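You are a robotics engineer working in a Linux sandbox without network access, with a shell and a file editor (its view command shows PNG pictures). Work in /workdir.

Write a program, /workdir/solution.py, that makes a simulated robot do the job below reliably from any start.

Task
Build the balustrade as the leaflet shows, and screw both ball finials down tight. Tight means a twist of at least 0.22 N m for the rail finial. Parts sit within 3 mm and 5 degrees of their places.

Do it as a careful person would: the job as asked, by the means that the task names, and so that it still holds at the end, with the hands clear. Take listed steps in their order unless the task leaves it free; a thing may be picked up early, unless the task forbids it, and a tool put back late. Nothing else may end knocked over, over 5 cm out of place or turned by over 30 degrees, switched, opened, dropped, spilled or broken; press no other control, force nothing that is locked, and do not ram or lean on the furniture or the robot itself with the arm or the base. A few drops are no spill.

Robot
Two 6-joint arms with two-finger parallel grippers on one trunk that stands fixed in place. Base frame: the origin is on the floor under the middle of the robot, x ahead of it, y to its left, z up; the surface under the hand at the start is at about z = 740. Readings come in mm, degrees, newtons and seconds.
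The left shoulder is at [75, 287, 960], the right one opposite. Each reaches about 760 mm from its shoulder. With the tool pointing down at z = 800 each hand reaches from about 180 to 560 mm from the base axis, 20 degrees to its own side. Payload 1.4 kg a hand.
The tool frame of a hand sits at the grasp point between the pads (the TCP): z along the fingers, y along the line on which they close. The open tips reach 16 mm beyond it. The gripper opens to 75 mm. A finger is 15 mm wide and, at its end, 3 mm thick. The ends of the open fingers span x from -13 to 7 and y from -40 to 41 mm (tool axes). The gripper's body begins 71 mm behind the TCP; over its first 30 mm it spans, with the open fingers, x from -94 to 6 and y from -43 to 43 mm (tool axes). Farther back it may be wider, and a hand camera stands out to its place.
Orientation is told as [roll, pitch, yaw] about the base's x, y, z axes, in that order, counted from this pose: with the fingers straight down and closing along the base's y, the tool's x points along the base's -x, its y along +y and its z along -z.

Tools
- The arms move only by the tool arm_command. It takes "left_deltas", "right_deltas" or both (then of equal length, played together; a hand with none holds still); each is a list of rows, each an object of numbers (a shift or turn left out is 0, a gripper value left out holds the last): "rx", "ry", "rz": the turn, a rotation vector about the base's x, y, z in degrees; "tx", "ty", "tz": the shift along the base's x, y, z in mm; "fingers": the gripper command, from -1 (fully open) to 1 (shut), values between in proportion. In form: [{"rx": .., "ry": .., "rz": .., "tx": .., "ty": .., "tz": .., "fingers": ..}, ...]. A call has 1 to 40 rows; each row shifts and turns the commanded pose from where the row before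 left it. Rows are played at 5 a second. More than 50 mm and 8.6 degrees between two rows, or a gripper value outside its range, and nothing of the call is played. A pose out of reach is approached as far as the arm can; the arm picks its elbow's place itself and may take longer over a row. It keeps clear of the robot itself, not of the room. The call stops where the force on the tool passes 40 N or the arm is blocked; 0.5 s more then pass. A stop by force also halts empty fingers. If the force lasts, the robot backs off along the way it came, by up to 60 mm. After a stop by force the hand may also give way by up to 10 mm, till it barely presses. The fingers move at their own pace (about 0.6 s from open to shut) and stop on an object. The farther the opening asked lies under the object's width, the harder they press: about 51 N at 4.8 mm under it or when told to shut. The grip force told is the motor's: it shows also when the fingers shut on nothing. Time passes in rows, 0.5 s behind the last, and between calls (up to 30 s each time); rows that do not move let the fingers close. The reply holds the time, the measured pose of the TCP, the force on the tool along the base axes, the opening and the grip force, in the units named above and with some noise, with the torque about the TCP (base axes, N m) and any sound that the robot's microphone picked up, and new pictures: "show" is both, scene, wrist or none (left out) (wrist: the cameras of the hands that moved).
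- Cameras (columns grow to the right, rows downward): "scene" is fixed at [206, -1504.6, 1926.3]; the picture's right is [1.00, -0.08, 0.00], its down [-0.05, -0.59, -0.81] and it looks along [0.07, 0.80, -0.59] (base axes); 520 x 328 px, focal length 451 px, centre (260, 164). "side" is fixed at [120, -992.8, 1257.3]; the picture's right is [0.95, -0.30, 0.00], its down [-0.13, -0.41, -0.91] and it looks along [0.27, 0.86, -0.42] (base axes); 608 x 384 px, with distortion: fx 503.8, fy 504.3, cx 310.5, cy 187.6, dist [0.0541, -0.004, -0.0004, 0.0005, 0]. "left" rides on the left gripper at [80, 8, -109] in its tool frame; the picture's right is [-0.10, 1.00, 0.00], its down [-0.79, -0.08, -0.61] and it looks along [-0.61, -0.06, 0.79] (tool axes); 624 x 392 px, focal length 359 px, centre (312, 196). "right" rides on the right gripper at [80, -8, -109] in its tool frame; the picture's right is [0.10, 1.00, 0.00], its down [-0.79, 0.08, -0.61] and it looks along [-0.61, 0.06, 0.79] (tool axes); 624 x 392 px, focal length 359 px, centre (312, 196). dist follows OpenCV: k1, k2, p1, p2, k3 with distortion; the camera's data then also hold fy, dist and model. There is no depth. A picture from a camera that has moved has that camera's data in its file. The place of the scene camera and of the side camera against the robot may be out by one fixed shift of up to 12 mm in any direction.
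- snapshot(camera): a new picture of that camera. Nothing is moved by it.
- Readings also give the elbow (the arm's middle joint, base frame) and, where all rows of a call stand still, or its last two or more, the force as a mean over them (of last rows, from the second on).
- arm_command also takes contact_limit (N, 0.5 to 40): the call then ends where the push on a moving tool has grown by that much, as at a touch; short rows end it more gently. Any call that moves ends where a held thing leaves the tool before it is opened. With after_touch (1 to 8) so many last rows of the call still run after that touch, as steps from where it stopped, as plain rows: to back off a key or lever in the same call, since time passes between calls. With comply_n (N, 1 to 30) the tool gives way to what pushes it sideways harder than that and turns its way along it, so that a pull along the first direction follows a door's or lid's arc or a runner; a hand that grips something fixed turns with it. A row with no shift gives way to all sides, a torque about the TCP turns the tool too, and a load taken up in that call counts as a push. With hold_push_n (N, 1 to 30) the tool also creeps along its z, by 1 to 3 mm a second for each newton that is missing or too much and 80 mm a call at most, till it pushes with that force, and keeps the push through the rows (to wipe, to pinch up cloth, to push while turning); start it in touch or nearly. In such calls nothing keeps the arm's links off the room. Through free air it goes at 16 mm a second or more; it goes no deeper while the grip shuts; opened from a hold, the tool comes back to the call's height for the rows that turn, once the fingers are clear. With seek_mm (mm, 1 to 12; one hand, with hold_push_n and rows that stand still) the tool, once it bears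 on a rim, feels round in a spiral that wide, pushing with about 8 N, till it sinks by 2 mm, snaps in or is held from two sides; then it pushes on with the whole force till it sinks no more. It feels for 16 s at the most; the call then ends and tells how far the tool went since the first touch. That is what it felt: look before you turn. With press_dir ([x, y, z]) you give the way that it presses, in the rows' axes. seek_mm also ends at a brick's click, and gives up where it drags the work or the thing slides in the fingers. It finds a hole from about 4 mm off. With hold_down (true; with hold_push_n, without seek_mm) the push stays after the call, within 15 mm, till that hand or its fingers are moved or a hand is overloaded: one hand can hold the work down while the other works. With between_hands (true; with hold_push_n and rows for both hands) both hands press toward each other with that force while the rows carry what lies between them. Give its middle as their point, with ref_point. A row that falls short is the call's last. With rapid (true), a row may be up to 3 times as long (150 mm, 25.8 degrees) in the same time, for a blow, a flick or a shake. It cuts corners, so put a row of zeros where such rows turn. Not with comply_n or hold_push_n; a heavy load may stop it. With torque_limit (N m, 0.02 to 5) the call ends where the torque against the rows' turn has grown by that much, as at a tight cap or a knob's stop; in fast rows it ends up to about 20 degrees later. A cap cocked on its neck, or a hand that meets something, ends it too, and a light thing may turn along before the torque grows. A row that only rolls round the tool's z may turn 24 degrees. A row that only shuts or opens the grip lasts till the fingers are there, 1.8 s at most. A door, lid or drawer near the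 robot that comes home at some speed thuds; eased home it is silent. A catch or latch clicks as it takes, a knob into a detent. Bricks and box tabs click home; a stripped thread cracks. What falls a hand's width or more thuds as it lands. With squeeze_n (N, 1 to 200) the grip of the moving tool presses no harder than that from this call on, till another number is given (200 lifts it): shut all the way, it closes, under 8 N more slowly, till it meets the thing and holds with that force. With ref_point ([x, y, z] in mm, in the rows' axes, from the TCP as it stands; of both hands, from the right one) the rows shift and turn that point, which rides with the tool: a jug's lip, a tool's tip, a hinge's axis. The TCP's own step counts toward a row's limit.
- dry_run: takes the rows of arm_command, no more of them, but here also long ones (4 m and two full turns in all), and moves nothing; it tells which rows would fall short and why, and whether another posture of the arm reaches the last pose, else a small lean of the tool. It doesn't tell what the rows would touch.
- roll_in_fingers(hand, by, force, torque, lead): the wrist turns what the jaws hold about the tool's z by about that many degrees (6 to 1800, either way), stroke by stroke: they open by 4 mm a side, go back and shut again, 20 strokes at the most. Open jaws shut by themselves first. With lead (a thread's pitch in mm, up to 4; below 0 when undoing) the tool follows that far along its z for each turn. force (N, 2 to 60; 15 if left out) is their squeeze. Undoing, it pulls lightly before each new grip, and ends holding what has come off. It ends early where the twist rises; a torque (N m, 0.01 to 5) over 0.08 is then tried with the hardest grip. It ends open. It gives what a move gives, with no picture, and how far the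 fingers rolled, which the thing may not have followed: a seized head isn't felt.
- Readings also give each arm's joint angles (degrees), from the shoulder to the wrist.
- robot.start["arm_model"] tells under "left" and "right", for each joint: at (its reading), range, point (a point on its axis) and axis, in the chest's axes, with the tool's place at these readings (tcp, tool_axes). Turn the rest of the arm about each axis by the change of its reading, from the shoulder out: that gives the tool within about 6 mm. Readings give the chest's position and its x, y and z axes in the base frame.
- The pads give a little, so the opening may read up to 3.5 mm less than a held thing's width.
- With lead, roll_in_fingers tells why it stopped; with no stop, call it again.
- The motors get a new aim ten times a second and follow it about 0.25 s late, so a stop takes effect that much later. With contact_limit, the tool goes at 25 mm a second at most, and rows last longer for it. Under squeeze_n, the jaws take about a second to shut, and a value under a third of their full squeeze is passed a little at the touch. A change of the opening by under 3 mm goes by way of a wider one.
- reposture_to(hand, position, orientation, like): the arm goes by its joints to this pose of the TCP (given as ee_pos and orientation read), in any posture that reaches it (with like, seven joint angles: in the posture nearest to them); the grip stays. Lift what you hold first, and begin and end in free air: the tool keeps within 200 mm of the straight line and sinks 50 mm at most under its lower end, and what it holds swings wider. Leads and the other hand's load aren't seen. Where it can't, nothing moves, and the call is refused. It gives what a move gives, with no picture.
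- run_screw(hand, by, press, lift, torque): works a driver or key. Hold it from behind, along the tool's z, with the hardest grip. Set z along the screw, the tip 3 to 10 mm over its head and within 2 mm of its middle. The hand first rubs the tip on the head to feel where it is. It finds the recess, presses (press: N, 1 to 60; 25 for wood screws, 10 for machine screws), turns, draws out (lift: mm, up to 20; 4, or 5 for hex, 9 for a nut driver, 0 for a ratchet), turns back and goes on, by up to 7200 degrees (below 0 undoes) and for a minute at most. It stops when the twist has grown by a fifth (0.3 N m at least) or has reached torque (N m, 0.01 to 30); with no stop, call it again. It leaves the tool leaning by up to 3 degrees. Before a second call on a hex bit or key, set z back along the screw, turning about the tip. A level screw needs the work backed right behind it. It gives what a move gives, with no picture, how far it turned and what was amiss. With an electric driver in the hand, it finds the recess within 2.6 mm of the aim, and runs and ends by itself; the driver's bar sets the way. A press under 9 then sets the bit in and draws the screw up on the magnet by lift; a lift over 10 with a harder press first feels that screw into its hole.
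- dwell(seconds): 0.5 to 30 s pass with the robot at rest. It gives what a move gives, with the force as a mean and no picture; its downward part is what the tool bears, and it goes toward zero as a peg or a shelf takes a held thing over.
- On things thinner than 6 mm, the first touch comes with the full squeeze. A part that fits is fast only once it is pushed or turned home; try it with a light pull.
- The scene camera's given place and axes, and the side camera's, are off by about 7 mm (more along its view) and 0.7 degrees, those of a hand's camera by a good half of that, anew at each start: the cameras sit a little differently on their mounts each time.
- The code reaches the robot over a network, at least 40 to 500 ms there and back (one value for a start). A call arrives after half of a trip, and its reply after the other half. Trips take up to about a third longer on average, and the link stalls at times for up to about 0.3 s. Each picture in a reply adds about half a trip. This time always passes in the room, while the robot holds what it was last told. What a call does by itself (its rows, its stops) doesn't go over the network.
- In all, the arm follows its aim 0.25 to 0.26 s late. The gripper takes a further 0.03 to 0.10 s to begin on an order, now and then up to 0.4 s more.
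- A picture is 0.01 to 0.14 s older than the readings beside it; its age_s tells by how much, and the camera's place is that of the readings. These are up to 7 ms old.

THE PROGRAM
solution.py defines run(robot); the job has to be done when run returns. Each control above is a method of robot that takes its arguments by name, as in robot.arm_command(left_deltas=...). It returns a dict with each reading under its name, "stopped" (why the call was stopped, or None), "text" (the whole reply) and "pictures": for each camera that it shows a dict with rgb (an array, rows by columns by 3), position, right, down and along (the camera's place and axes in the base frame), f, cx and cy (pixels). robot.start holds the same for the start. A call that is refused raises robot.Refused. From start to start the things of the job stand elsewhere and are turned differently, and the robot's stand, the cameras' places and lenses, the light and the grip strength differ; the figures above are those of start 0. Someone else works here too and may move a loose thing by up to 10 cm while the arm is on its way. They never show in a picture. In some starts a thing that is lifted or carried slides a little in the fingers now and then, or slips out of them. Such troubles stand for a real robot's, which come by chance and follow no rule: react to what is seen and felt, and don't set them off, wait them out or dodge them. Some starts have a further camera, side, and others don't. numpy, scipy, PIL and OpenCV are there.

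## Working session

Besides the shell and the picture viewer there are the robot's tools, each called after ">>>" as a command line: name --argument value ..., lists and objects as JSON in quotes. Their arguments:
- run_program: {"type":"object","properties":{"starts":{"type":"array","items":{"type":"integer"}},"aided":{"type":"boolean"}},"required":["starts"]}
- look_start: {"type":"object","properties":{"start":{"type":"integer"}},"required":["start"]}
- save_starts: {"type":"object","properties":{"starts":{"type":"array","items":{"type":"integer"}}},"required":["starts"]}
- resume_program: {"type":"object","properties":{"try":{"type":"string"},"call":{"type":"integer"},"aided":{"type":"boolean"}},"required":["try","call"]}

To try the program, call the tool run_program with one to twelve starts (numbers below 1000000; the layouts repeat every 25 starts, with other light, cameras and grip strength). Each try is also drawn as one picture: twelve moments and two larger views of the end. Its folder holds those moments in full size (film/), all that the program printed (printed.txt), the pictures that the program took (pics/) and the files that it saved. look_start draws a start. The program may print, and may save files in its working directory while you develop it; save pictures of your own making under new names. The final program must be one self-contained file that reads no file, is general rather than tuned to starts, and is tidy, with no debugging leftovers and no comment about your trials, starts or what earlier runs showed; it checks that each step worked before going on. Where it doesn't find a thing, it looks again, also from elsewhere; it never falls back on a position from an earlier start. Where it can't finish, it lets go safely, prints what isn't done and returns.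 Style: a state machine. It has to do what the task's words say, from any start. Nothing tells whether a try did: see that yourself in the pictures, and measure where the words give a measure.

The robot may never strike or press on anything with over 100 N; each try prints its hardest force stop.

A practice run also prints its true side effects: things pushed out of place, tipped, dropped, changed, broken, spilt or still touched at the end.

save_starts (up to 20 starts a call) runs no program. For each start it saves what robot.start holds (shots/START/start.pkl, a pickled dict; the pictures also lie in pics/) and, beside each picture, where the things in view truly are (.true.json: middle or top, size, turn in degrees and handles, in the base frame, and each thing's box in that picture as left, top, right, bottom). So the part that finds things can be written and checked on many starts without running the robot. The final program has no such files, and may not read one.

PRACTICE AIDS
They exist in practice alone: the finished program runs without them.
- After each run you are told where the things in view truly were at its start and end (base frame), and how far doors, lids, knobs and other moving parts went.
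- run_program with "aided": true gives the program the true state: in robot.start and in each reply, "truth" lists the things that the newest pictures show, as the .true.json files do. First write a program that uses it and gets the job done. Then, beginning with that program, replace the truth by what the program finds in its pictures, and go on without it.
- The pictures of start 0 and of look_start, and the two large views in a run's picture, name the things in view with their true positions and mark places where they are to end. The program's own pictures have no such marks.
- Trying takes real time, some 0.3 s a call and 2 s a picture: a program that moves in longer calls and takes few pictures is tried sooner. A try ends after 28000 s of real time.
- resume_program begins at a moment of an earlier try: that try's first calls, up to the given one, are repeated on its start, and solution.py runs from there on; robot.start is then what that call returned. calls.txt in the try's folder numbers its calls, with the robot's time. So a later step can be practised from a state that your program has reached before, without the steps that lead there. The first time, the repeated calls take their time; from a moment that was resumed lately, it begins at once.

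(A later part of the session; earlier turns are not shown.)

```bash
cd /workdir && cat src/75_lookout* src/30_arm*
```

```text
# ---------------------------------------------------------------- looking round

PARKED = np.array([70.0, -10, -10, -20, 0, 0])
SURVEY = np.array([[40.0, -10, 15, -10, 5, 0], [25, 0, 20, -25, -40, 105], [-10, 10, 5, -20, -30, 85], [0, 0, 5, -15, 5, 10],
                   [-65, 0, 20, -15, 40, -95], [-30, -5, 25, -35, 45, -100], [-10, 25, -25, -15, 0, -105],
                   [20, 20, -15, -10, 20, -105], [20, 30, -20, -10, 40, -80]])
# The space that things on the bench may fill, as long as nothing is known of them.
UNSEEN = [Solid(np.array([400.0, 0, 850]), (700, 1200, 105)), Solid(np.array([820.0, 0, 900]), (400, 1200, 110))]
PICTURE_SPOTS = ((-0.4, -0.22), (0, -0.28), (0.4, -0.22))     # clear of the fingers


def mirrored(joints, arm):
    return joints * np.where([1, 0, 0, 0, 1, 1], arm.build.side, 1)


def is_parked(arm):
    return np.abs(arm.goal - mirrored(PARKED, arm)).max() < 1


class Lookout:
    """Takes the hand cameras to where they see what is asked."""

    def __init__(self, scene):
        self.scene, self.arms = scene, scene.arms
        self.recent = deque(maxlen=4)       # the last points looked at, and the direction of the camera from each

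    def look(self, arm):
        return self.scene.absorb(arm.picture())

    def park(self, arm, solids=None):
        if not is_parked(arm):
            arm.travel(mirrored(PARKED, arm), solids or self.scene.solids())

    def engage(self, arm):
        """Gets the other arm out of this one's way, unless it holds a part."""
        if not arm.other.held:
            self.park(arm.other)
        return arm

    def survey(self):
        views = []
        for arm in self.arms:
            self.park(arm, UNSEEN)
        for arm in self.arms:
            for joints in mirrored(SURVEY, arm):
                with suppress(Trouble):
                    arm.travel(joints, UNSEEN, 15, gap=0, rest=1)
                    views.append(arm.picture())
            self.park(arm, UNSEEN)
        self.scene.calibrate(views)
        self.scene.fit_furniture()

    def inspect(self, point, slope=65, distances=(170, 230), across=0 * UP):
        """A picture of a point by a free hand, from about this slope and, if that can be, across this direction."""
        solids = self.scene.solids() + ([] if self.scene.base else UNSEEN)
        parked = np.array([is_parked(arm) for arm in self.arms])
        for index in np.argsort(reach_to(point) + 120 * parked + RANDOM.normal(0, 25, 2)):
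            arm = self.arms[index]
            if arm.held:
                continue
            self.engage(arm)
            for farther in (1, 1.6):
                joints, eyes = arm.viewpoints(point, farther * np.array(distances), PICTURE_SPOTS, solids)
                if len(joints):
                    costs = (np.abs(joints - arm.goal).max(1) / 70 + self.hindrance(arm, point, eyes, slope, across)
                             + RANDOM.exponential(0.4, len(joints)))
                    for best in np.argsort(costs)[:3]:
                        with suppress(NoWay):
                            arm.travel(joints[best], solids, gap=0, rest=1)
                            self.recent.append((point, eyes[best] - point))
                            return self.look(arm)
        raise NoWay("no camera can be brought to look there")

    def hindrance(self, arm, point, eyes, slope, across):
        sights = unit(eyes - point)
        lines = np.linspace(point + 45 * sights, eyes, 16, axis=1)
        lines = np.concatenate([lines, np.full(lines.shape[:2] + (1,), 4.0)], -1)
        hidden = np.minimum(clearance(lines, self.scene.things() + ROBOT_BODY), arm.room_from_other(lines)) < 2
        repeated = sum(np.exp(-(angle_between(sights, sight) / 20) ** 2)
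                       for earlier, sight in self.recent if norm(earlier - point) < 30)
        return (4 * hidden + 2.5 * repeated + np.abs(90 - angle_between(sights, UP) - slope) / 15
                + 2.5 * (unit(sights * FLAT) @ unit(across * FLAT)) ** 2 + norm(eyes - point) / 150)

    def search(self, hint):
        """Looks at the place nearest to the hint where a part could lie unseen; False if there is none left."""
        places = self.scene.floor.hiding_places()
        places = places[reach_to(places).min(1) < 720]
        known = self.scene.things() + ROBOT_BODY + (self.scene.base.footing() if self.scene.base else [])
        places = places[clearance(np.c_[places, np.zeros(len(places))][:, None], known, 30) > 22]
        if not len(places):
            return False
        place = places[norm((places - hint) * FLAT).argmin()]
        with suppress(NoWay):
            self.inspect(place, 70, (260, 330))
        self.scene.floor.give_up_around(place)
        return True


# ---------------------------------------------------------------- moving an arm

RANDOM = np.random.default_rng(0)
OPEN, SHUT = -1.0, 1.0


def fingers_for(gap):
    return float(np.clip(1 - 2 * gap / FULL_GAP, OPEN, SHUT))


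@dataclass(eq=False)
class View:
    """A hand camera's picture, with the joint readings it was taken at."""
    arm: "Arm"
    rgb: np.ndarray
    focal: float
    joints: np.ndarray
    way: np.ndarray
    surfaces: np.ndarray = None
    slopes: dict = None

    def camera(self):
        return self.arm.build.camera(self.joints, self.way)

    def lens(self, shrink=1):
        rows, columns = np.array(self.rgb.shape[:2]) / shrink
        return np.array([[self.focal / shrink, 0, (columns - 1) / 2], [0, self.focal / shrink, (rows - 1) / 2], [0, 0, 1]])

    def shows(self, ray, margin):
        """Whether a direction in the camera's axes lies in the picture, by this many pixels."""
        return (np.abs(ray[:2]) * self.focal < (self.lens()[:2, 2] - margin) * ray[2]).all()

    def bareness(self):
        """For each cell of the picture, how surely it shows the bench or its furniture."""
        return self.surfaces[..., 1:5].sum(2)

    def bare_at(self, point):
        """Whether the picture shows nothing but bench where a thing at this point would appear."""
        place, axes = self.camera()
        seen = (point - place) @ axes
        pixels = (seen + 4 * np.vstack([EX, EY, -EX, -EY])) @ self.lens(4).T
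        cells = np.clip(np.round(pixels[:, 1::-1] / pixels[:, 2:]), 0, np.array(self.surfaces.shape[:2]) - 1)
        return self.shows(seen, 15) and self.bareness()[tuple(cells.astype(int).T)].min() > 0.7


class Arm:
    """Plans in joint space, and leads the soft joints by as much as their friction holds them back."""

    def __init__(self, robot, name):
        self.robot, self.name, self.build = robot, name, Build(SIDES[name])
        self.other = None
        self.held = None        # the part in the fingers, in tool axes
        self.weight = 0.0       # N that the arm bears of it
        self.shunned = []       # postures in which something has gone wrong
        self.way, self.trim = np.zeros(6), np.zeros(6)
        self.read(robot.start)
        self.command, self.goal = self.joints.copy(), self.joints.copy()

    def read(self, reply):
        self.joints, self.gap = read_joints(reply, self.name), reply[self.name + "_finger_gap"]

    def note(self, reply):
        self.read(reply)
        self.other.read(reply)
        return reply

    def load(self):
        return self.held.balls() if self.held else ()

    def leaning(self):
        """The side of its backlash on which each joint rests."""
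        return np.clip((self.command - self.joints) / 0.5, -1, 1)

    def pose(self):
        return self.build.tool(self.joints, self.leaning())

    def aimed_pose(self):
        return self.build.tool(self.goal)

    def picture(self):
        shot = self.play([self.command], show="wrist")["pictures"][self.name]
        return View(self, shot["rgb"], shot["f"], self.joints, self.leaning())

    def anchor(self):
        """Commands the pose the arm is in, after a call that left the commanded pose unknown."""
        place, axes = IDEAL[self.name].tool(self.joints)
        self.command, self.goal, self.trim = self.joints.copy(), self.joints.copy(), np.zeros(6)
        with suppress(self.robot.Refused):
            self.note(self.robot.reposture_to(
                hand=self.name, position=place.tolist(),
                orientation=Rotation.from_matrix(axes @ TOOL_DOWN).as_euler("xyz", degrees=True).tolist()))

    def play(self, commands, fingers=None, rest=0, **options):
        """Sends joint commands as rows of tool motion."""
        path = np.vstack([self.command, commands])
        places, axes = IDEAL[self.name].tool(path)
        counts = 1 + np.maximum(norm(np.diff(places, axis=0)) / 46, norm(turn_vector(axes[1:] @ inverse(axes[:-1]))) / 8)
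        path = np.vstack([path[0]] + [np.linspace(a, b, int(n) + 1)[1:] for a, b, n in zip(path, path[1:], counts)])
        path = np.vstack([path] + [path[-1]] * rest)
        places, axes = IDEAL[self.name].tool(path)
        steps = np.c_[np.diff(places, axis=0), turn_vector(axes[1:] @ inverse(axes[:-1]))]
        rows = [dict(zip(("tx", "ty", "tz", "rx", "ry", "rz"), step)) for step in steps.tolist()]
        if fingers is not None:
            rows[0]["fingers"] = float(fingers)
        for first in range(0, len(rows), 40):
            reply = self.note(self.robot.arm_command(**{self.name + "_deltas": rows[first:first + 40]}, **options))
            self.command = path[min(first + 40, len(rows))]
            if reply["stopped"] or "out of reach" in reply["text"]:
                self.shunned += [] if "torque_limit" in options else [self.goal]
                self.anchor()
                self.other.anchor()
                raise Stopped(f"the {self.name} arm was held up: {reply['stopped'] or 'out of reach'}")
        return reply

    def follow(self, goals, push=0.0, **options):
        """Takes the joints through these readings; `push` is a force (N) for the tool to press with."""
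        if joint_room(goals).min() < -2:
            raise NoWay(f"the {self.name} arm cannot go that way")
        force, commands = push + self.weight * UP, []
        for goal, burden in zip(goals, self.build.burden(goals)):
            self.way = np.where(np.abs(goal - self.goal) > 0.03, np.sign(goal - self.goal), self.way)
            self.goal = goal
            extra = self.build.jacobian(goal)[:3].T @ force / STIFFNESS if force.any() else 0
            lag = (FRICTION[0] + FRICTION[1] * np.abs(burden)) * self.way + SAG[0] + SAG[1] * burden
            commands.append(goal + lag + self.trim + extra)
        return self.play(np.clip(commands, JOINT_LOW - [0, 0, 6, 0, 0, 0], JOINT_HIGH), **options)

    def slide(self, place, axes=None, step=12.0, **options):
        """A straight move of the tool, `step` mm a row."""
        start, start_axes = self.aimed_pose()
        twist = np.zeros(3) if axes is None else turn_vector(axes @ start_axes.T)
        shares = np.linspace(0, 1, 2 + int(max(norm(place - start) / step, norm(twist) / 4)))[1:, None]
        return self.follow(self.build.solve(start + shares * (place - start), turn(shares * twist) @ start_axes), **options)

    def settle(self, place, axes, back, tolerance=1.0, tries=4):
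        """Comes in from `back` again and again, with the command trimmed each time, until the tool rests on the spot."""
        goal = self.build.solve(place, axes)
        run_up = goal - self.build.solve(place + back, axes)
        way = np.where(run_up < 0, -1.0, 1.0)
        swing = way * np.maximum(0.8 - np.abs(run_up), 0)
        path = (goal - np.outer([1, 1, 1, 0.75, 0.5, 0.25, 0.1, 0], run_up)
                - np.outer([0, 1, 1, 0.5, 0, 0, 0, 0], swing))
        along = unit(back)
        for attempt in range(tries):
            self.follow(path, rest=1)
            miss = self.pose()[0] - place
            if max(norm(miss - miss @ along * along), abs(miss @ along) / 2) < tolerance * max(1, 0.5 + attempt / 2):
                break
            if attempt + 1 < tries:
                self.trim = np.clip(self.trim + (0.7 if attempt == 0 else 0.5) * self.shortfall(), -5, 5)
        return miss

    def compliance(self):
        """By how many mm the tool gives way to each newton."""
        jacobian = self.build.jacobian(self.joints)[:3]
        return np.radians(1000) * jacobian / STIFFNESS @ jacobian.T

    def shortfall(self):
        return self.goal - self.joints - LASH * self.leaning()

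    def grip(self, fingers, **options):
        self.play([self.command], fingers=fingers, **options)
        return self.gap

    def open_to(self, gap):
        return self.grip(fingers_for(gap))

    def relax(self, **options):
        """Takes the pose that the arm is in as its goal, so that it presses on nothing."""
        self.way, self.trim = np.zeros(6), np.zeros(6)
        self.goal = self.joints.copy()
        self.follow(self.goal[None], **options)

    def body(self):
        """Balls that fill this arm as it stands, from the shoulder on."""
        upper = np.linspace(*self.build.chain(self.joints)[0][1:3], 5)[:-1]
        return np.vstack([np.c_[upper, np.full(4, 40)], self.build.balls(self.joints[None], self.gap, self.load())[0]])

    def room(self, joints, solids, gap=None):
        """Clearance of the arm from the solids, the robot's body and the other arm, for each row of joints."""
        gap = self.gap if gap is None else gap
        balls = self.build.balls(joints, gap, self.load())
        return np.min([clearance(balls, solids), self.room_from_robot(joints, balls, gap), self.room_from_other(balls)], 0)

    def room_from_robot(self, joints, balls, gap):
        """Clearance from the robot's body and the other upper arm, by the raw readings that the robot's guard goes by."""
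        guarded = ROBOT_BODY + [cylinder(self.other.build.root + 150 * UP, 62, 300)]
        least = clearance(balls, guarded, 60)
        near = least < 60
        least[near] = clearance(IDEAL[self.name].balls(joints[near], gap + 14, self.load()), guarded, 45) - 2
        return least

    def room_from_other(self, balls):
        least, theirs = np.full(len(balls), 100.0), self.other.body()
        near = np.flatnonzero((norm(balls[:, -8:, None, :3] - theirs[-8:, :3]).min((1, 2)) < 520))
        for size in np.unique(np.ceil(theirs[:, 3] / 14)) if len(near) else ():
            group = theirs[np.ceil(theirs[:, 3] / 14) == size]
            apart = cKDTree(group[:, :3]).query(balls[near, :, :3], distance_upper_bound=150)[0]
            least[near] = np.minimum(least[near], (apart - balls[near, :, 3]).min(1) - group[:, 3].max() - 18)
        return least

    def travel(self, goal, solids, margin=25.0, gap=None, **options):
        """Moves through free air to a goal in joint space, along the shortest clear curve of many tried."""
        if joint_room(goal) < 0:
            raise NoWay(f"the {self.name} arm does not reach there")
        start, count = self.goal, 900
        options["fingers"] = None if gap is None else fingers_for(gap)
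        s = np.linspace(0, 1, 41)[:, None]
        weights = np.c_[(1 - s) ** 3, 3 * s * (1 - s) ** 2, 3 * s * s * (1 - s), s ** 3]
        bend = (RANDOM.normal(size=(count, 1, 6)) + 0.7 * RANDOM.normal(size=(count, 2, 6))) * [14, 18, 18, 22, 18, 24]
        bend = (bend + [0, -14, -16, 10, 0, 0]) * np.linspace(0, 1.8, count)[:, None, None]
        shares = RANDOM.uniform([-0.1, 0.5], [0.5, 1.1], (count, 2))[..., None]
        shares[0, :, 0] = 1 / 3, 2 / 3
        inner = np.clip(start + shares * (goal - start) + bend, JOINT_LOW + 2, JOINT_HIGH - 2)
        curves = weights @ np.concatenate([np.tile(start, (count, 1, 1)), inner, np.tile(goal, (count, 1, 1))], 1)
        ends = self.room(np.array([start, goal]), solids, gap) - 1
        for batch in np.split(curves, [1, 10] + list(range(40, count, 60))):
            places = self.build.chain(batch)[0][6]
            gone = np.c_[np.zeros(len(batch)), np.cumsum(norm(np.diff(places, axis=1)), axis=1)]
            needed = np.minimum(margin, np.minimum(ends[0] + 0.25 * gone, ends[1] + 0.25 * (gone[:, -1:] - gone)))
            clear = (self.room(batch.reshape(-1, 6), solids, gap).reshape(gone.shape) >= needed).all(1)
            if clear.any():
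                return self.run_along(batch[np.argmin(np.where(clear, gone[:, -1], np.inf))], **options)
        raise NoWay(f"the {self.name} arm finds no clear way")

    def run_along(self, curve, **options):
        places, axes = self.build.tool(curve)
        rows = np.max([norm(np.diff(places, axis=0)) / 42, norm(turn_vector(axes[1:] @ inverse(axes[:-1]))) / 7.3,
                       np.abs(np.diff(curve, axis=0)).max(1) / 8], axis=0)
        rows *= 1 + np.maximum(-38 - curve[1:, 2], 0) / 14     # a stretched elbow magnifies the force reading
        rows = np.r_[0, np.cumsum(rows + 1e-6)]
        t = np.linspace(0, 1, int(1.2 * rows[-1]) + 3)[1:]
        eased = (0.6 * t + 0.4 * t * t * (3 - 2 * t)) * rows[-1]
        self.trim = np.zeros(6)
        self.follow(np.column_stack([np.interp(eased, rows, joint) for joint in curve.T]), **options)
        if norm(self.pose()[0] - places[-1]) > 25:
            self.shunned.append(self.goal)
            self.relax()
            raise Trouble(f"something is in the {self.name} arm's way")

    def viewpoints(self, target, distances, spots, solids, margin=25.0):
        """Clear poses from which the camera has the target at one of these spots (tangents off its axis)."""
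        radial = heading(target - self.build.root)
        azimuth, lean, distance, spot = (grid.ravel() for grid in np.meshgrid(
            radial + np.arange(-100, 101, 12.5), np.arange(-20, 71, 10), distances, np.arange(len(spots))))
        axes = tool_axes(azimuth, lean)
        sight = apply(axes @ self.build.camera_axes, unit(np.c_[spots, np.ones(len(spots))])[spot])
        eye = target - sight * distance[:, None]
        joints = self.build.solve(eye - axes @ self.build.camera_place, axes)
        keep = np.flatnonzero(joint_room(joints) > 5)
        keep = keep[self.room(joints[keep], solids, 0) > margin]
        return joints[keep], eye[keep]
```

```bash
cd /workdir && cat src/85_job* src/78_hands*
```

```text
# ---------------------------------------------------------------- the state machine

class State(Enum):
    SURVEY = auto()
    TAKE_STOCK = auto()
    SEARCH = auto()
    PLACE_BASE = auto()
    CHOOSE = auto()
    PICK = auto()
    SET_DOWN = auto()
    FIT = auto()
    CHECK = auto()
    TIGHTEN = auto()
    RECOVER = auto()
    FINISH = auto()
    DONE = auto()


class Job:
    """Each state is the method of its name, and returns the next state."""

    PATIENCE = 60       # changes of state allowed between two finished seats
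    MOST_PULLS = 14

    def __init__(self, robot):
        self.robot, self.arms = robot, [Arm(robot, name) for name in SIDES]
        self.arms[0].other, self.arms[1].other = self.arms[1], self.arms[0]
        self.scene = Scene(self.arms)
        self.planner, self.towing, self.lookout = Planner(self.scene), Towing(self.scene), Lookout(self.scene)
        self.hands = Hands(self.scene, self.planner, self.lookout)
        self.state, self.patience = State.SURVEY, self.PATIENCE
        self.seat = self.move = None
        self.confirmed = None                           # the marks of the part that has just had a close look
        self.hint = np.array([350.0, 0, TABLE_Z])       # where to begin looking for what is missing
        self.searches = self.pulls = self.attempts = 0

    def advance(self):
        try:
            self.state = getattr(self, self.state.name.lower())()
        except (Trouble, self.robot.Refused) as trouble:
            print(f"Trouble: {trouble}.")
            self.state = State.RECOVER
        self.patience -= 1
        if self.patience < 0 and self.state is not State.DONE:
            self.state = State.FINISH

    def survey(self):
        for arm in self.arms:
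            arm.anchor()
        self.lookout.survey()
        return State.TAKE_STOCK

    def take_stock(self):
        scene = self.scene
        if not scene.base:
            return State.SEARCH
        for seat in scene.open_seats():
            if seat.tried and scene.is_in(seat):
                self.fill(seat)
        self.seat = next((seat for seat in scene.seats if seat.kind == "finial" and seat.filled and not seat.tight), None)
        if self.seat:
            return State.TIGHTEN
        if not scene.open_seats():
            return State.FINISH
        if not scene.loose(scene.next_seat().kind) or (scene.missing() and self.searches < 6):
            return State.SEARCH
        awkward = self.towing.awkwardness(scene.base.pose[None])[0] > 0
        return State.PLACE_BASE if awkward and self.pulls < self.MOST_PULLS else State.CHOOSE

    def search(self):
        self.searches += 1
        self.patience += 1.5
        if not self.lookout.search(self.hint):
            self.scene.floor.searched[:] = False
            self.patience -= 20
        self.scene.fit_furniture()
        return State.TAKE_STOCK

    def place_base(self):
        self.pulls += 1
        self.hands.look_at_base(1)
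        pull, blockers = self.towing.next_pull()
        self.patience = self.PATIENCE
        if blockers:
            self.move = self.planner.removal(blockers[0], self.scene.base.footing())
            return State.PICK
        if not pull:
            return State.CHOOSE
        self.hands.tow(*pull)
        return State.TAKE_STOCK

    def choose(self):
        """Takes a close look at the next part, and then plans its move."""
        self.seat = self.scene.next_seat()
        for part in self.scene.loose(self.seat.kind):
            if set(part.marks) == self.confirmed:
                self.move = self.planner.route(part, self.seat)
                return State.PICK
        self.confirm(self.planner.part_for(self.seat))
        return State.TAKE_STOCK

    def confirm(self, part):
        """Looks whether a part is where it was, and from lower down as well if it has a right way up."""
        chart, before = self.scene.chart, self.scene.chart.pictures
        for mark, slope in product(part.marks, (65,) if part.shape.reversible or part.kind == "rail" else (35, 65)):
            if mark in chart.marks:
                self.lookout.inspect(chart.value(mark), slope)
        unseen = [mark for mark in part.marks if mark.seen <= before]
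        for mark in unseen:
            mark.credit -= 1.0
            self.lose_track(part.centre)
        if part.kind == "rail":
            self.scene.fit_furniture()
        self.confirmed = None if unseen else set(part.marks)

    def pick(self):
        if set(self.move.part.marks) != self.confirmed:
            self.confirm(self.move.part)
        if not self.confirmed:
            return State.TAKE_STOCK
        self.confirmed, self.attempts = None, 0
        self.hands.pick(self.move)
        return State.SET_DOWN if self.move.rest else State.FIT

    def set_down(self):
        self.hands.set_down(self.move)
        return State.TAKE_STOCK

    def fit(self):
        self.attempts += 1
        way = self.planner.way_in(self.move.arm, self.seat)
        if way is None or self.attempts > 5:
            self.move.arm.shunned.append(self.move.arm.build.solve(*hand_pose(self.move.part, self.move.grip)))
            return State.SET_DOWN
        return State.CHECK if self.hands.fit(self.move.arm, self.seat, *way, helped=self.attempts > 1) else State.FIT

    def look_at(self, seat):
        """Whether new pictures, from up to four sides, show the seat's part in its place."""
        scene, before = self.scene, self.scene.chart.pictures
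        for slope in (35, 55, 35, 65):
            for _, point, _ in scene.base.seated(seat).landmarks()[:1 + (seat.kind == "rail")]:
                self.lookout.inspect(point, slope, across=scene.base.axes[:, 0])
            if scene.is_in(seat, before):
                return True
        return False

    def fill(self, seat):
        seat.filled, self.patience = True, self.PATIENCE
        print(f"Step {seat.step}: the {seat.kind} is in place.")

    def check(self):
        if not self.look_at(self.seat):
            raise Trouble(f"the {self.seat.kind} is not seen to be in its seat")
        self.fill(self.seat)
        return State.TAKE_STOCK

    def tighten(self):
        if not self.scene.occupant(self.seat):
            self.look_at(self.seat)
        finial = self.scene.occupant(self.seat)
        if not finial:
            self.seat.filled = False
            raise Trouble("the finial is not on its stud")
        tight = self.hands.tighten(self.seat, finial)
        if not (self.look_at(self.seat) and tight):
            raise Trouble("the finial is not tight yet")
        self.seat.tight, self.patience = True, self.PATIENCE
        print(f"Step {self.seat.step}: the finial is tight.")
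        return State.TAKE_STOCK

    def lose_track(self, place):
        self.hint, self.searches = place, 0
        self.scene.floor.searched[:] = False

    def recover(self):
        self.confirmed = None
        self.scene.fit_furniture()
        for arm in (arm for arm in self.arms if not is_parked(arm)):
            lost = arm.held and not width_fits(arm.held.kind, arm.grip(SHUT))
            if lost:
                self.lose_track(arm.pose()[0])
                self.scene.let_go(arm)
            self.hands.withdraw(arm)
            if lost:
                self.lookout.inspect(self.hint * FLAT + (TABLE_Z + 50) * UP, 50, (260, 330))
        if any(arm.held for arm in self.arms):
            return State.SET_DOWN if self.move.rest else State.FIT
        return State.TAKE_STOCK

    def finish(self):
        for arm in (arm for arm in self.arms if not is_parked(arm)):
            with suppress(Trouble, self.robot.Refused):
                self.hands.withdraw(arm)
                if arm.held:
                    self.hands.set_down(self.move)
                self.lookout.park(arm)
        for seat in self.scene.seats:
            if not seat.filled or (seat.kind == "finial" and not seat.tight):
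                print(f"Not done: step {seat.step}, the {seat.kind} is not {'tight' if seat.filled else 'in place'}.")
        return State.DONE


def run(robot):
    job = Job(robot)
    while job.state is not State.DONE:
        job.advance()
# ---------------------------------------------------------------- handling parts

FULL_SQUEEZE, LIGHT_SQUEEZE = 200, 15
FOOT_FRICTION, HARDEST_PULL = 5.0, 20.0
TIGHT_ENOUGH = 0.32     # N m over the arm's own friction


def width_fits(kind, gap):
    return 0.7 * 2 * SHAPES[kind].radius - 3 < gap < 2 * SHAPES[kind].radius + 5


class Hands:
    """The skills; each raises Trouble where what it sees or feels is not as it should be."""

    def __init__(self, scene, planner, lookout):
        self.scene, self.planner, self.lookout = scene, planner, lookout

    def come_over(self, arm, place, axes, **options):
        self.lookout.engage(arm).travel(arm.build.solve(place, axes), self.scene.solids(), rest=1, **options)

    def pick(self, move):
        arm, scene, kind = move.arm, self.scene, move.part.kind
        place, axes = hand_pose(move.part, move.grip)
        out = way_out(move.part, place, axes, move.rise)
        self.come_over(arm, place + out, axes, gap=move.part.opening, squeeze_n=FULL_SQUEEZE)
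        view = self.lookout.look(arm)
        part = scene.refreshed(move.part)
        if not scene.fresh(part.marks) and view.bare_at(part.centre):
            raise Trouble(f"the {kind} is gone")
        if norm(part.centre - move.part.centre) > 6:
            raise Trouble(f"the {kind} has been moved")
        place, axes = hand_pose(part, move.grip)
        arm.slide(place + 20 * unit(out))
        if norm(arm.settle(place, axes, 20 * unit(out), 1.2)) > 5:
            raise Trouble(f"the fingers do not get round the {kind}")
        if not width_fits(kind, arm.grip(SHUT)):
            raise Trouble(f"the fingers have not closed on the {kind}")
        scene.take_up(arm, part)
        arm.weight = part.shape.weight
        arm.slide(place + move.rise * unit(out), step=10, rest=1)

    def study_load(self, arm, helped, spots=()):
        """Finds how the part sits in the fingers, with the other hand's camera if need be."""
        scene, marks = self.scene, arm.held.marks[arm.held.kind == "rod":]
        before = scene.chart.pictures
        for sliding in (1, 8, 8, 8) if arm.held.kind in LONG_KINDS else (1, 8):
            scene.allow_sliding(arm, sliding)
            sight = self.lookout.look(arm).camera()[1][:, 2]
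            if helped or not scene.fresh(marks):
                for spot in spots or [scene.chart.place(mark) for mark in marks]:
                    with suppress(NoWay):
                        self.lookout.inspect(spot, 45 if arm.held.kind == "rail" else 28, across=sight)
            if min(mark.seen for mark in marks) > before:
                break
        self.lookout.engage(arm)
        if not width_fits(arm.held.kind, arm.gap):
            raise Trouble(f"the {arm.held.kind} has left the fingers")
        held = arm.held = scene.refreshed(arm.held)
        if held.kind in ROUND_KINDS:
            axis = unit(marks[0].axis() * [1, 0, 1])
            axis *= np.sign(axis @ held.axes[:, 2]) if held.shape.reversible else 1
            if angle_between(axis, held.axes[:, 2]) > 18:
                held.axes = np.c_[np.cross(EY, axis), EY, axis]

    def release(self, arm, lands, height):
        """Lets go without strain in the arm, and rises off the part, at least until it would be at this height if held."""
        place, axes = arm.pose()
        out = way_out(lands, place, axes, height - (place + axes @ arm.held.centre)[2])
        self.scene.let_go(arm, lands)
        arm.relax(fingers=fingers_for(lands.opening), rest=3)
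        arm.slide(arm.aimed_pose()[0] + out, step=15)

    def set_down(self, move):
        arm = move.arm
        for _ in range(3):
            rest, drop = self.planner.way_down(move)
            place, planned = hand_pose(rest, arm.held)
            self.come_over(arm, place + LIFT * UP, planned)
            self.study_load(arm, False)
            place, axes = hand_pose(rest, arm.held)
            if norm(turn_vector(axes @ planned.T)) < 6:
                break
        arm.settle(place + (drop + 8) * UP, axes, 20 * UP, 2.0, tries=2)
        arm.slide(place + (drop or -1.5) * UP, step=3, rest=1)
        self.release(arm, rest, rest.centre[2] + LIFT)

    def fit(self, arm, seat, turned, drop, helped):
        """Puts the held part in its seat, letting go `drop` over it. False if the way in has to be planned anew."""
        scene = self.scene

        def pose(height):
            return hand_pose(scene.on_line(seat, height).turned(turned), arm.held)

        planned, before, seat.tried = pose(seat.hover), scene.chart.pictures, True
        self.come_over(arm, *planned)
        scene.loosen_base(0.5)
        ends = (-POST_X, POST_X) if seat.kind == "rail" else (seat.x,)
        self.study_load(arm, helped or seat.kind in LONG_KINDS, [scene.base.point(x, seat.top + 20) for x in ends])
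        if max(mark.seen for mark in scene.base_marks()) <= before:
            self.look_at_base(25)
            self.lookout.engage(arm)
        place, axes = pose(seat.hover)
        if norm(place - planned[0]) > 6 or norm(turn_vector(axes @ planned[1].T)) > 4:
            return False
        arm.settle(*pose(seat.entry + 4), 15 * UP, 0.8, tries=5)
        if seat.kind == "finial":
            self.start_thread(arm, *pose(seat.entry - 5))
        elif not self.lower(arm, pose, seat.entry - 10, seat.z + (drop or -1.5)):
            arm.relax()
            arm.slide(*pose(seat.hover), step=10)
            scene.loosen_base(1.5)
            raise Trouble(f"the {seat.kind} does not go in")
        self.release(arm, scene.on_line(seat, seat.z + THREAD_LENGTH * (seat.kind == "finial")), TABLE_Z + seat.hover)
        scene.loosen_base(1.0)
        return True

    def look_at_base(self, doubt):
        """Finds the base again, wherever near its old place it now stands."""
        scene, chart = self.scene, self.scene.chart
        scene.loosen_base(doubt)
        try:
            for _ in range(6):
                self.lookout.inspect(scene.base.point(0, 110), 45, (300, 360), scene.base.axes[:, 0])
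                if scene.base_shown() > 1:
                    return
                chart.seeking_base = True
            raise Trouble("the base is not to be seen")
        finally:
            chart.seeking_base = False
            chart.drop(*chart.of(*BASE_KINDS))

    def lower(self, arm, pose, first, last):
        """Goes down by stages, working the part loose where it catches. False if it does not get well in."""
        for stage, height in enumerate(np.linspace(first, last, 2 + int((first - last) / 25))):
            place, axes = pose(height)
            arm.slide(place, axes, step=8 if stage else 3.5, push=-0.5 * UP, rest=1)
            for radius in (2, 3.5, 5, None):
                if arm.pose()[0][2] < place[2] + 4:
                    break
                if radius is None:
                    return arm.pose()[0][2] < pose(first - 6)[0][2]
                self.wiggle(arm, place, axes, radius)
        return True

    @staticmethod
    def wiggle(arm, place, axes, radius):
        angles = np.arange(0, 450, 30)
        swell = np.minimum(1, np.minimum(angles + 30, angles[-1] - angles) / 60)[:, None]
        twists = about(2, 0.3 * radius * swell[:, 0] * np.sin(np.radians(2 * angles)))
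        arm.follow(arm.build.solve(place + radius * swell * about(2, angles)[:, :, 0], twists @ axes), push=-0.8 * radius * UP, rest=1)

    def start_thread(self, arm, place, axes):
        """Sets a finial on its stud, works it in and gives it a first turn."""
        centre, twists = place + axes @ arm.held.centre, about(2, -np.arange(4, 73, 4))
        with suppress(Stopped):
            arm.slide(place, axes, step=3, rest=1)
            self.wiggle(arm, place, axes, 2.5)
            arm.follow(arm.build.solve(centre + twists @ (place - centre), twists @ axes), push=-0.5 * UP, rest=1)

    def tighten(self, seat, finial):
        """Turns a finial down stroke by stroke until it stops. True once it has then stood up to a slow, firm twist."""
        lowest, gap = self.scene.base.point(seat.x, seat.z + finial.shape.holds[0]), finial.opening
        ball = lowest + max(finial.centre[2] - TABLE_Z - seat.z, 0) * UP
        arm, lean, azimuths = self.planner.orbit(lowest, gap)
        axes = tool_axes(azimuths, lean)
        places = -axes @ [-2, 0, 3]
        self.come_over(arm, ball + places[0] + LIFT * UP, axes[0], gap=gap, squeeze_n=FULL_SQUEEZE)
        arm.settle(ball + places[0], axes[0], 20 * UP)
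        idle = arm.follow(arm.build.solve(ball + places, axes)[1:], rest=2)[arm.name + "_moment"][2]
        turned, seated, tight = 0.0, False, False
        while not tight and turned < 1.6 * 360 * THREAD_LENGTH / THREAD_PITCH:
            arc = arm.build.solve(ball + places, axes)
            arm.follow(arc[np.abs(arc - arm.goal).max(1).argmin()::-1])
            if not width_fits("finial", arm.grip(SHUT)):
                raise Trouble("the fingers have not closed on the finial")
            if seated:
                twist = arm.follow(np.linspace(arc[0], arc[2], 8), rest=2)[arm.name + "_moment"][2] - idle
                seated, tight = False, twist > TIGHT_ENOUGH
            else:
                seated = self.resists(arm, arc[1:], idle)
            arm.relax(fingers=fingers_for(gap), rest=3)
            turned += azimuths[0] - azimuths[-1]
            ball[2] = max(lowest[2], ball[2] - THREAD_PITCH * (azimuths[0] - azimuths[-1]) / 360)
        arm.slide(arm.aimed_pose()[0] + LIFT * UP)
        self.scene.marked(self.scene.on_line(seat, seat.z), None, 4.0, 0.5)
        self.scene.chart.drop(*finial.marks)
        return tight

    @staticmethod
    def resists(arm, arc, idle):
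        try:
            return arm.follow(arc, rest=2, torque_limit=TIGHT_ENOUGH)[arm.name + "_moment"][2] - idle > TIGHT_ENOUGH
        except Stopped:
            return True

    def tow(self, arm, start, axes, end, pull):
        """Pulls the base by a post, held so lightly that it can turn in the fingers."""
        scene = self.scene
        self.come_over(arm, start + 110 * UP, axes, gap=50, squeeze_n=LIGHT_SQUEEZE)
        arm.slide(start + 20 * UP)
        arm.settle(start, axes, 20 * UP, 1.5, tries=3)
        if not 17 < arm.grip(SHUT) < 27:
            raise Trouble("the fingers have not closed on the post")
        way, extra = unit(np.r_[pull, 0]), np.zeros(3)
        try:
            for share in np.r_[np.linspace(0, 1, 2 + int(norm(pull) / 30))[1:], 1, 1, 1, 1]:
                goal, beam = start + share * np.r_[pull, 0], Base(towed(scene.base.pose, end, share * pull)).axes[:, 0]
                push = FOOT_FRICTION * (way + np.tanh(1.5 * way @ beam) * beam) + extra
                arm.slide(goal, step=6, push=push, rest=2)
                miss = (goal - arm.pose()[0])[:2]
                extra[:2] += 0.8 * np.linalg.solve(arm.compliance()[:2, :2] + np.eye(2), miss)
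                if norm(push) > HARDEST_PULL or (share == 1 and norm(miss) < 5):
                    break
            arm.relax(rest=1)
        finally:
            scene.move_base(towed(scene.base.pose, end, (arm.pose()[0] - start)[:2]))
        arm.open_to(50)
        arm.slide(arm.aimed_pose()[0] + 110 * UP)
        self.look_at_base(8)
        scene.fit_furniture()

    def withdraw(self, arm):
        """Opens an empty hand, and rises until hand and load are clear. A part that sticks on the base is left there."""
        if not arm.held:
            arm.relax(fingers=fingers_for(arm.gap + 12), rest=3)
        for _ in range(9):
            (place, axes), height = arm.aimed_pose(), arm.pose()[0][2]
            higher = arm.build.solve(place + 25 * UP, axes)
            if joint_room(higher) < 0:
                break
            room, room_higher = arm.room(np.array([arm.goal, higher]), self.scene.solids())
            if room > 20 and (room_higher < 20 or height > TABLE_Z + STUD_TOP):
                break
            arm.slide(place + 25 * UP, rest=1)
            if arm.held and self.scene.on_axis(place + axes @ arm.held.centre) and arm.pose()[0][2] < height + 8:
                self.scene.let_go(arm)
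                return self.withdraw(arm)
```

```bash
cd /workdir && cat src/65_scene* src/72_towing*
```

```text
# ---------------------------------------------------------------- what is known of the bench

TABLE = Solid(np.array([400.0, 0, TABLE_Z - 50]), (1400, 1400, 50))
SHOULDERS = np.array([[60.0, 300], [60, -300]])


def reach_to(points):
    """Distance over the bench from each of the two shoulders."""
    return norm(np.asarray(points)[..., None, :2] - SHOULDERS)


def squared_up(axis):
    """An axis that is as good as upright, made upright."""
    return UP * np.sign(axis[2]) if abs(axis[2]) > 0.99 else axis


class Scene:
    """Reads the chart's marks as the base and the parts, and keeps track of the furniture and the filled seats."""

    def __init__(self, arms):
        self.arms, self.seats, self.furniture = arms, leaflet_seats(), {}
        self.eye, self.floor, self.chart = Eye(), Floor(), Chart(arms, self.seats)

    def sightings(self, view):
        return self.eye.read(view, view.camera()[1][2], self.chart.expected(view))

    def absorb(self, view):
        self.chart.absorb(view, self.sightings(view))
        self.floor.absorb(view)
        return view

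    def calibrate(self, views):
        """Takes in the first pictures: roughly in several orders, then once more from the most consistent outcome."""
        shots, charts = [(view, self.sightings(view)) for view in views], []
        for _ in range(3):
            charts.append(Chart(self.arms, self.seats))
            for i in RANDOM.permutation(len(shots)):
                charts[-1].absorb(*shots[i])
        self.chart = min(charts, key=lambda chart: chart.started)
        self.chart.start_over()
        for view in views:
            self.absorb(view)

    def fit_furniture(self):
        self.furniture = {surface: [solid for pose in self.floor.fit(surface) for solid in furniture(surface, pose)]
                          for surface, piece in PIECES.items() if piece.count}

    def fresh(self, marks):
        """Whether the last picture showed any of these marks."""
        return any(mark.seen == self.chart.pictures for mark in marks)

    @property
    def base(self):
        return next((Base(self.chart.value(mark)) for mark in self.chart.of("base")), None)

    def on_axis(self, point, xs=(-POST_X, -HOLE_X, 0, HOLE_X, POST_X)):
        """Whether a point lies over the base, on the line of a post or a rod."""
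        base = self.base
        return bool(base) and point[2] > TABLE_Z + BEAM_TOP and any(norm((point - base.point(x, 0))[:2]) < 10 for x in xs)

    def base_marks(self):
        """The base and all that sits on it."""
        return self.chart.of("base") + [mark for mark in self.chart.of(*SPANS) if self.on_axis(self.chart.value(mark))]

    def base_shown(self):
        """How many features of the base, and of what sits on it, the last picture showed."""
        marks = self.base_marks()
        return sum(mark in marks for mark in self.chart.matched)

    def loosen_base(self, amount):
        """Allows for the base having slid, with all that sits on it."""
        self.chart.loosen(self.base_marks(), amount * FLAT, amount / 2 * UP, self.base.point(0, 0))

    def move_base(self, pose):
        """Takes the base to stand at a new pose; what sits on it will be seen anew."""
        mark, *riders = self.base_marks()
        self.chart.drop(*riders)
        self.chart.state[self.chart.slot(mark)] = pose

    def on_line(self, seat, height):
        """A seat's part with its middle at this height; the line follows a rod that leans in its hole."""
        part = replace(self.base.seated(seat), centre=self.base.point(seat.x, height))
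        rod = self.occupant(replace(seat, kind="rod")) if seat.top == ROD_TOP else None
        if rod:
            lean = self.chart.value(rod.marks[0]) - self.base.point(seat.x, 0)
            part.centre += lean * FLAT * min(1.0, (height - BEAM_TOP) / (seat.entry - BEAM_TOP))
        return part

    def open_seats(self, kind=None):
        return [seat for seat in self.seats if not seat.filled and kind in (None, seat.kind)]

    def occupant(self, seat):
        """The best-seen part of the seat's kind on the seat's line, at whatever height and either way up."""
        return next((part for part in self.parts(seat.kind)
                     if abs(part.tilt - 90) > 70 and self.on_axis(part.centre, [seat.x])), None)

    def is_in(self, seat, since=-1):
        """Whether the seat's part has been seen down in it and the right way up, later than in picture `since`."""
        part, unscrewed = self.occupant(seat), seat.kind == "finial" and not seat.filled
        return (bool(part) and min(mark.seen for mark in part.marks) > since and part.tilt < 90
                and -4 < part.centre[2] - TABLE_Z - seat.z < 4 + (THREAD_LENGTH + 2) * unscrewed)

    def parts(self, kind):
        """The parts of a kind outside the hands, the most trusted first."""
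        value, parts = self.chart.value, []
        marks = self.chart.of(MARKED_BY[kind])
        while marks:
            mark = marks.pop(0)
            if kind in ROUND_KINDS:
                axis = UP * np.sign(mark.axis()[2]) if mark.levelled else squared_up(mark.axis())
                axis = -axis if SHAPES[kind].reversible and axis[2] < 0 else axis
                parts.append(Part(kind, value(mark), axes_along(axis), (mark,)))
                continue
            length, inward = (SHAPES["rod"].height, -mark.axis()) if kind == "rod" else (2 * POST_X, mark.axis())
            mate = next((other for other in marks if abs(norm(value(other) - value(mark)) - length) < 10
                         and angle_between(value(other) - value(mark), inward) < 30), None)
            if mate:
                marks.remove(mate)
                ends = sorted((mark, mate), key=lambda end: -value(end)[2])
                along, middle = unit(value(ends[1]) - value(ends[0])), (value(mark) + value(mate)) / 2
                if kind == "rod":
                    parts.append(Part(kind, middle, axes_along(-along), tuple(ends)))
                else:
                    axes = about(2, heading(along)) @ about(1, angle_between(along, UP) - 90)
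                    parts.append(Part(kind, middle - SHAPES[kind].height / 2 * axes[:, 2], axes, tuple(ends)))
            elif kind == "rod":
                axis = UP if value(mark)[2] > TABLE_Z + 168 else -inward
                parts.append(Part(kind, value(mark) - length / 2 * axis, axes_along(axis), (mark,)))
        return parts

    def loose(self, kind):
        """The parts of a kind that still wait for a seat; one that hangs over its seat is among them."""
        seats = self.open_seats(kind)
        parts = [part for part in self.parts(kind) if max(mark.credit for mark in part.marks) > 0.45 and (
            not self.on_axis(part.centre) or self.on_axis(part.centre, [seat.x for seat in seats if seat.tried]))]
        return parts[:len(seats) - sum(bool(arm.held) and arm.held.kind == kind for arm in self.arms)]

    def next_seat(self):
        """The next in the leaflet's order; within a step, the farthest comes first."""
        return min(self.open_seats(), key=lambda seat: (seat.step, -round(self.base.point(seat.x, 0)[0] / 50)))

    def missing(self):
        """The kinds of which not every part is accounted for."""
        held = [arm.held.kind for arm in self.arms if arm.held]
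        return [kind for kind in SHAPES if len(self.loose(kind)) + held.count(kind) < len(self.open_seats(kind))]

    def floors(self):
        """What parts rest on."""
        return ([TABLE] + sum((self.furniture.get(surface, []) for surface in ("board", "rest", "holder")), [])
                + (self.base.footing() if self.base else []))

    def fixtures(self):
        base = self.base
        return self.furniture.get("leaflet", []) + (
            base.posts() + [base.seated(seat).solid() for seat in self.seats if seat.filled] if base else [])

    def things(self, without=()):
        """What stands in the way, but for the part with these marks."""
        return self.fixtures() + [part.solid() for kind in SHAPES for part in self.loose(kind)
                                  if not set(part.marks) & set(without)]

    def solids(self, without=()):
        return self.floors() + self.things(without)

    def refreshed(self, part):
        """The part where its marks now are, turned no more than they demand."""
        if any(mark not in self.chart.marks for mark in part.marks):
            raise Trouble(f"the {part.kind} is no longer where it was")
        new = np.array([self.chart.value(mark) for mark in part.marks])
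        old = np.array([min((point for _, point, _ in part.landmarks()), key=lambda point: norm(point - place)) for place in new])
        correction = turn_onto(new[1] - new[0], old[1] - old[0]) if len(new) == 2 else np.eye(3)
        return replace(part, centre=new.mean(0) + correction @ (part.centre - old.mean(0)), axes=correction @ part.axes)

    def marked(self, part, carrier, sigma, credit):
        """The part with new marks in place of its old ones."""
        self.chart.drop(*part.marks)
        marks, buried = [], part.kind == "rod" and not carrier and part.tilt < 20
        for kind, point, axis in part.landmarks()[:1 if buried else 2]:
            marks.append(self.chart.add(Mark(kind, carrier, credit), point, sigma))
            marks[-1].vote(axis, 1.0, 0.3)
        return replace(part, marks=tuple(marks))

    def take_up(self, arm, part):
        """Notes that a part is now in the hand, where the pads have centred and squared it."""
        place, axes = arm.pose()
        held = axes.T @ part.axes
        held = replace(part, centre=(part.centre - place) @ axes * [1, 0, 1], axes=turn_onto(EY, held[:, 1]) @ held)
        arm.held = self.marked(held, arm, 0.3, 1.0)
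        self.allow_sliding(arm, 1.0)

    def allow_sliding(self, arm, amount):
        self.chart.loosen(arm.held.marks, amount * np.array([0.7, 0.1, 0.7]), [0.3, amount, 0.3], 5 * UP)

    def let_go(self, arm, lands=None):
        """Notes that the hand is empty, and where its part should have come to rest."""
        self.chart.drop(*arm.held.marks)
        arm.held, arm.weight = None, 0.0
        return lands and self.marked(replace(lands, marks=()), None, 2.0, 0.5)


# ---------------------------------------------------------------- bringing the base within reach

POST_REACH = 590.0      # farthest from a shoulder at which a finial is set on and turned with ease
TOW_HEIGHTS, TOW_REACH = (112.0, 140.0), 745.0
GRAZING = 45            # cells of the floor by which the base may enter the allowance round the furniture


def posts_of(poses):
    along = unit_at(poses[..., 2])
    return poses[..., None, :2] + along[..., None, :] * [[-POST_X], [POST_X]]


def towed(poses, ends, pulls):
    """Where bases come to stand when one post is pulled along a line and the other trails behind."""
    ahead = poses[..., 2] + 90 * (1 - ends)
    lag = np.radians((ahead - heading(pulls) + 180) % 360 - 180)
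    after = np.degrees(2 * np.arctan(np.tan(lag / 2) * np.exp(-norm(pulls) / (2 * POST_X))) - lag)
    middles = poses[..., :2] + pulls + POST_X * (unit_at(ahead) - unit_at(ahead + after))
    return np.concatenate([middles, (poses[..., 2] + after)[..., None]], -1)


def ground_map(solids, points, margin=0.0):
    """Which points of the table the solids stand on."""
    balls = np.concatenate([points, np.broadcast_to([TABLE_Z + 12, 4], points.shape)], -1)[..., None, :]
    return np.float32(np.minimum(*(clearance(balls + [0, 0, z, 0], solids, 20) for z in (-6, 16))) < margin - 4)


class Overlap:
    """For any pose of the base: how many cells of the floor it shares with these solids, and with a margin round them."""

    def __init__(self, solids, margin):
        taken, patch = ground_map(solids, Floor.GRID, margin), Floor.CELL * (np.mgrid[-44:45, -44:45].T)
        self.cells = np.array([cv2.convertScaleAbs(cv2.filter2D(taken, -1, ground_map(Base(np.array([0, 0, yaw])).footing(), patch)))
                               for yaw in range(0, 180, 3)])

    def __call__(self, poses):
        x, y, yaw = np.moveaxis(np.round((poses - [*Floor.GRID[0, 0], 0]) / [Floor.CELL, Floor.CELL, 3]).astype(int), -1, 0)
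        return self.cells[yaw % 60, y, np.minimum(x, self.cells.shape[2] - 1)].astype(float)


class Towing:
    """Plans how to slide the base over the table, by its posts, to where all of it can be worked on."""

    def __init__(self, scene):
        self.scene, self.arms = scene, scene.arms

    def awkwardness(self, poses, spare=0.0):
        """By how many mm, roughly, bases at these poses are out of comfortable reach."""
        beyond = np.maximum(reach_to(posts_of(poses)).min(-1) - POST_REACH + spare, 0).sum(-1)
        near, railed = np.flatnonzero(beyond < 50), np.zeros(len(poses))
        axes = tool_axes(poses[near, 2, None, None] + [[0], [180]], [10, 25, 40])
        middles = np.c_[poses[near, :2], np.full(len(near), TABLE_Z + STUD_TOP + 28)][:, None, None]
        for shift in (0, spare):
            joints = np.array([arm.build.solve(middles + shift * EX, axes) for arm in self.arms])
            railed[near] += ((joint_room(joints) > 6 + shift / 4) & (joints[..., 2] > -50)).any((0, 2, 3))
        return beyond + 10 * (railed < 2) + (railed < 1) * (50 + np.maximum(reach_to(poses).min(-1) - 480, 0) / 2)

    def price(self, poses):
        """What it costs to leave the base at these poses, in the measure in which a pull costs about 2."""
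        awkwardness = self.awkwardness(poses, 15)
        return awkwardness / 4 + 50 * (awkwardness > 35)

    @staticmethod
    def holdable(poses, ends, pulls, limit):
        """Whether an arm reaches a post all along its pull, and by how much the better arm is stretched."""
        post, other = (posts_of(poses)[np.arange(len(poses)), (1 + side * ends) // 2] for side in (1, -1))
        reaches = np.array([reach_to(post), reach_to(post + pulls)])
        under_forearm = angle_between(SHOULDERS - post[:, None], (other - post)[:, None]) < 25
        return (((reaches.max(0) < limit - 45 * under_forearm) & (reaches.min(0) > 340)).any(1),
                np.maximum(reaches.max(0).min(1) - 640, 0))

    def openings(self, parts):
        """First pulls (post -1 or 1, and shift) of the best series of pulls, found by a wide beam search.

        What a foot catches is dragged along, so a pull may close in on the furniture only at its very end."""
        scene = self.scene
        fixed = sum(scene.furniture.values(), []) + [part.solid() for kind in LONG_KINDS for part in scene.loose(kind)]
        touching, near = Overlap(fixed, 2), Overlap(fixed, 13)
        movable = Overlap([part.solid() for part in parts], 12)
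        ends, angles, lengths = map(np.ravel, np.meshgrid([-1, 1], np.arange(0, 360, 15), [18, 32, 55, 90, 130, 180]))
        pulls, shares = lengths[:, None] * unit_at(angles), np.linspace(0, 1, 8)
        poses, spent, firsts, outcomes = scene.base.pose[None], np.zeros(1), None, np.full(len(pulls), np.inf)
        staying, grazing = self.price(poses)[0], max(touching(poses)[0], GRAZING)
        for depth in range(8):
            old, way = map(np.ravel, np.mgrid[:len(poses), :len(pulls)])
            keep, stretch = self.holdable(poses[old], ends[way], pulls[way], TOW_REACH - 15 * (depth > 0))
            old, way, stretch = old[keep], way[keep], stretch[keep]
            path = towed(poses[old, None], ends[way, None], pulls[way, None] * shares[:, None])
            close, touched, crowded = near(path), touching(path), movable(path)
            drag = lengths[way] * ((np.diff(close) > 0) * (1 - shares[:-1])).max(1)
            spent = (spent[old] + 1.5 + lengths[way] / 200 + stretch / 60 + drag / 8 + close.mean(1) / 40
                     + touched.mean(1) / 4 + (crowded.max(1) > crowded[:, 0] * (depth > 0)))
            order = np.flatnonzero((spent < min(outcomes.min(), staying)) & (drag < 33) & (touched.max(1) <= grazing))
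            order = order[np.argsort(spent[order])]
            order = order[np.unique(np.round(path[order, -1] / [8, 12, 4]) @ [1, 1e3, 1e6], return_index=True)[1]]
            if not len(order):
                break
            poses, spent, firsts = path[order, -1], spent[order], (firsts[old] if depth else way)[order]
            left = self.price(poses)
            np.minimum.at(outcomes, firsts, spent + left)
            order = np.argsort(spent + left / 8)[:900]
            poses, spent, firsts = poses[order], spent[order], firsts[order]
        return [(ends[way], pulls[way]) for way in np.argsort(outcomes)[:20] if outcomes[way] < staying]

    def next_pull(self):
        """The hold and the pull to go on with, and the parts that are in their way; no pull if none would help."""
        parts = [part for kind in ROUND_KINDS for part in self.scene.loose(kind)]
        for end, pull in self.openings(parts):
            path = towed(self.scene.base.pose, end, pull * np.linspace(0.1, 1, 10)[:, None])
            swept = [solid for pose in path for solid in Base(pose).footing()]
            with suppress(NoWay):
                return (*self.hold_for(end, pull), end, pull), [part for part in parts if clearance(part.balls(), swept) < 10]
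        return None, []

    def hold_for(self, end, pull):
        """The arm, and the tool's place and axes, with which a post can be held all along a pull."""
        scene, best = self.scene, (np.inf, None)
        shares, floors, things = np.linspace(0, 1.1, 5), scene.floors(), scene.things()
        loose = things[len(scene.fixtures()):] + scene.furniture["leaflet"]
        for arm, height in product(self.arms, TOW_HEIGHTS):
            start = scene.base.point(end * POST_X, height)
            azimuths = heading(start + np.r_[pull, 0] / 2 - arm.build.root) + np.arange(-60, 61, 10)
            axes = tool_axes(azimuths[:, None], np.arange(50, 86, 5)).reshape(-1, 3, 3)
            stops = [(start + 110 * UP, things)] + [
                (start + share * np.r_[pull, 0], loose + Base(towed(scene.base.pose, end, share * pull)).posts()) for share in shares]
            costs = np.max([Planner.strain(arm, np.tile(place, (len(axes), 1)), axes, 50, floors, solids) for place, solids in stops], 0)
            best = min(best, (costs.min() + height / 30, arm, start, axes[costs.argmin()]), key=lambda entry: entry[0])
        if not best[1]:
            raise NoWay("no hand can hold the base's post")
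        return best[1:]
```

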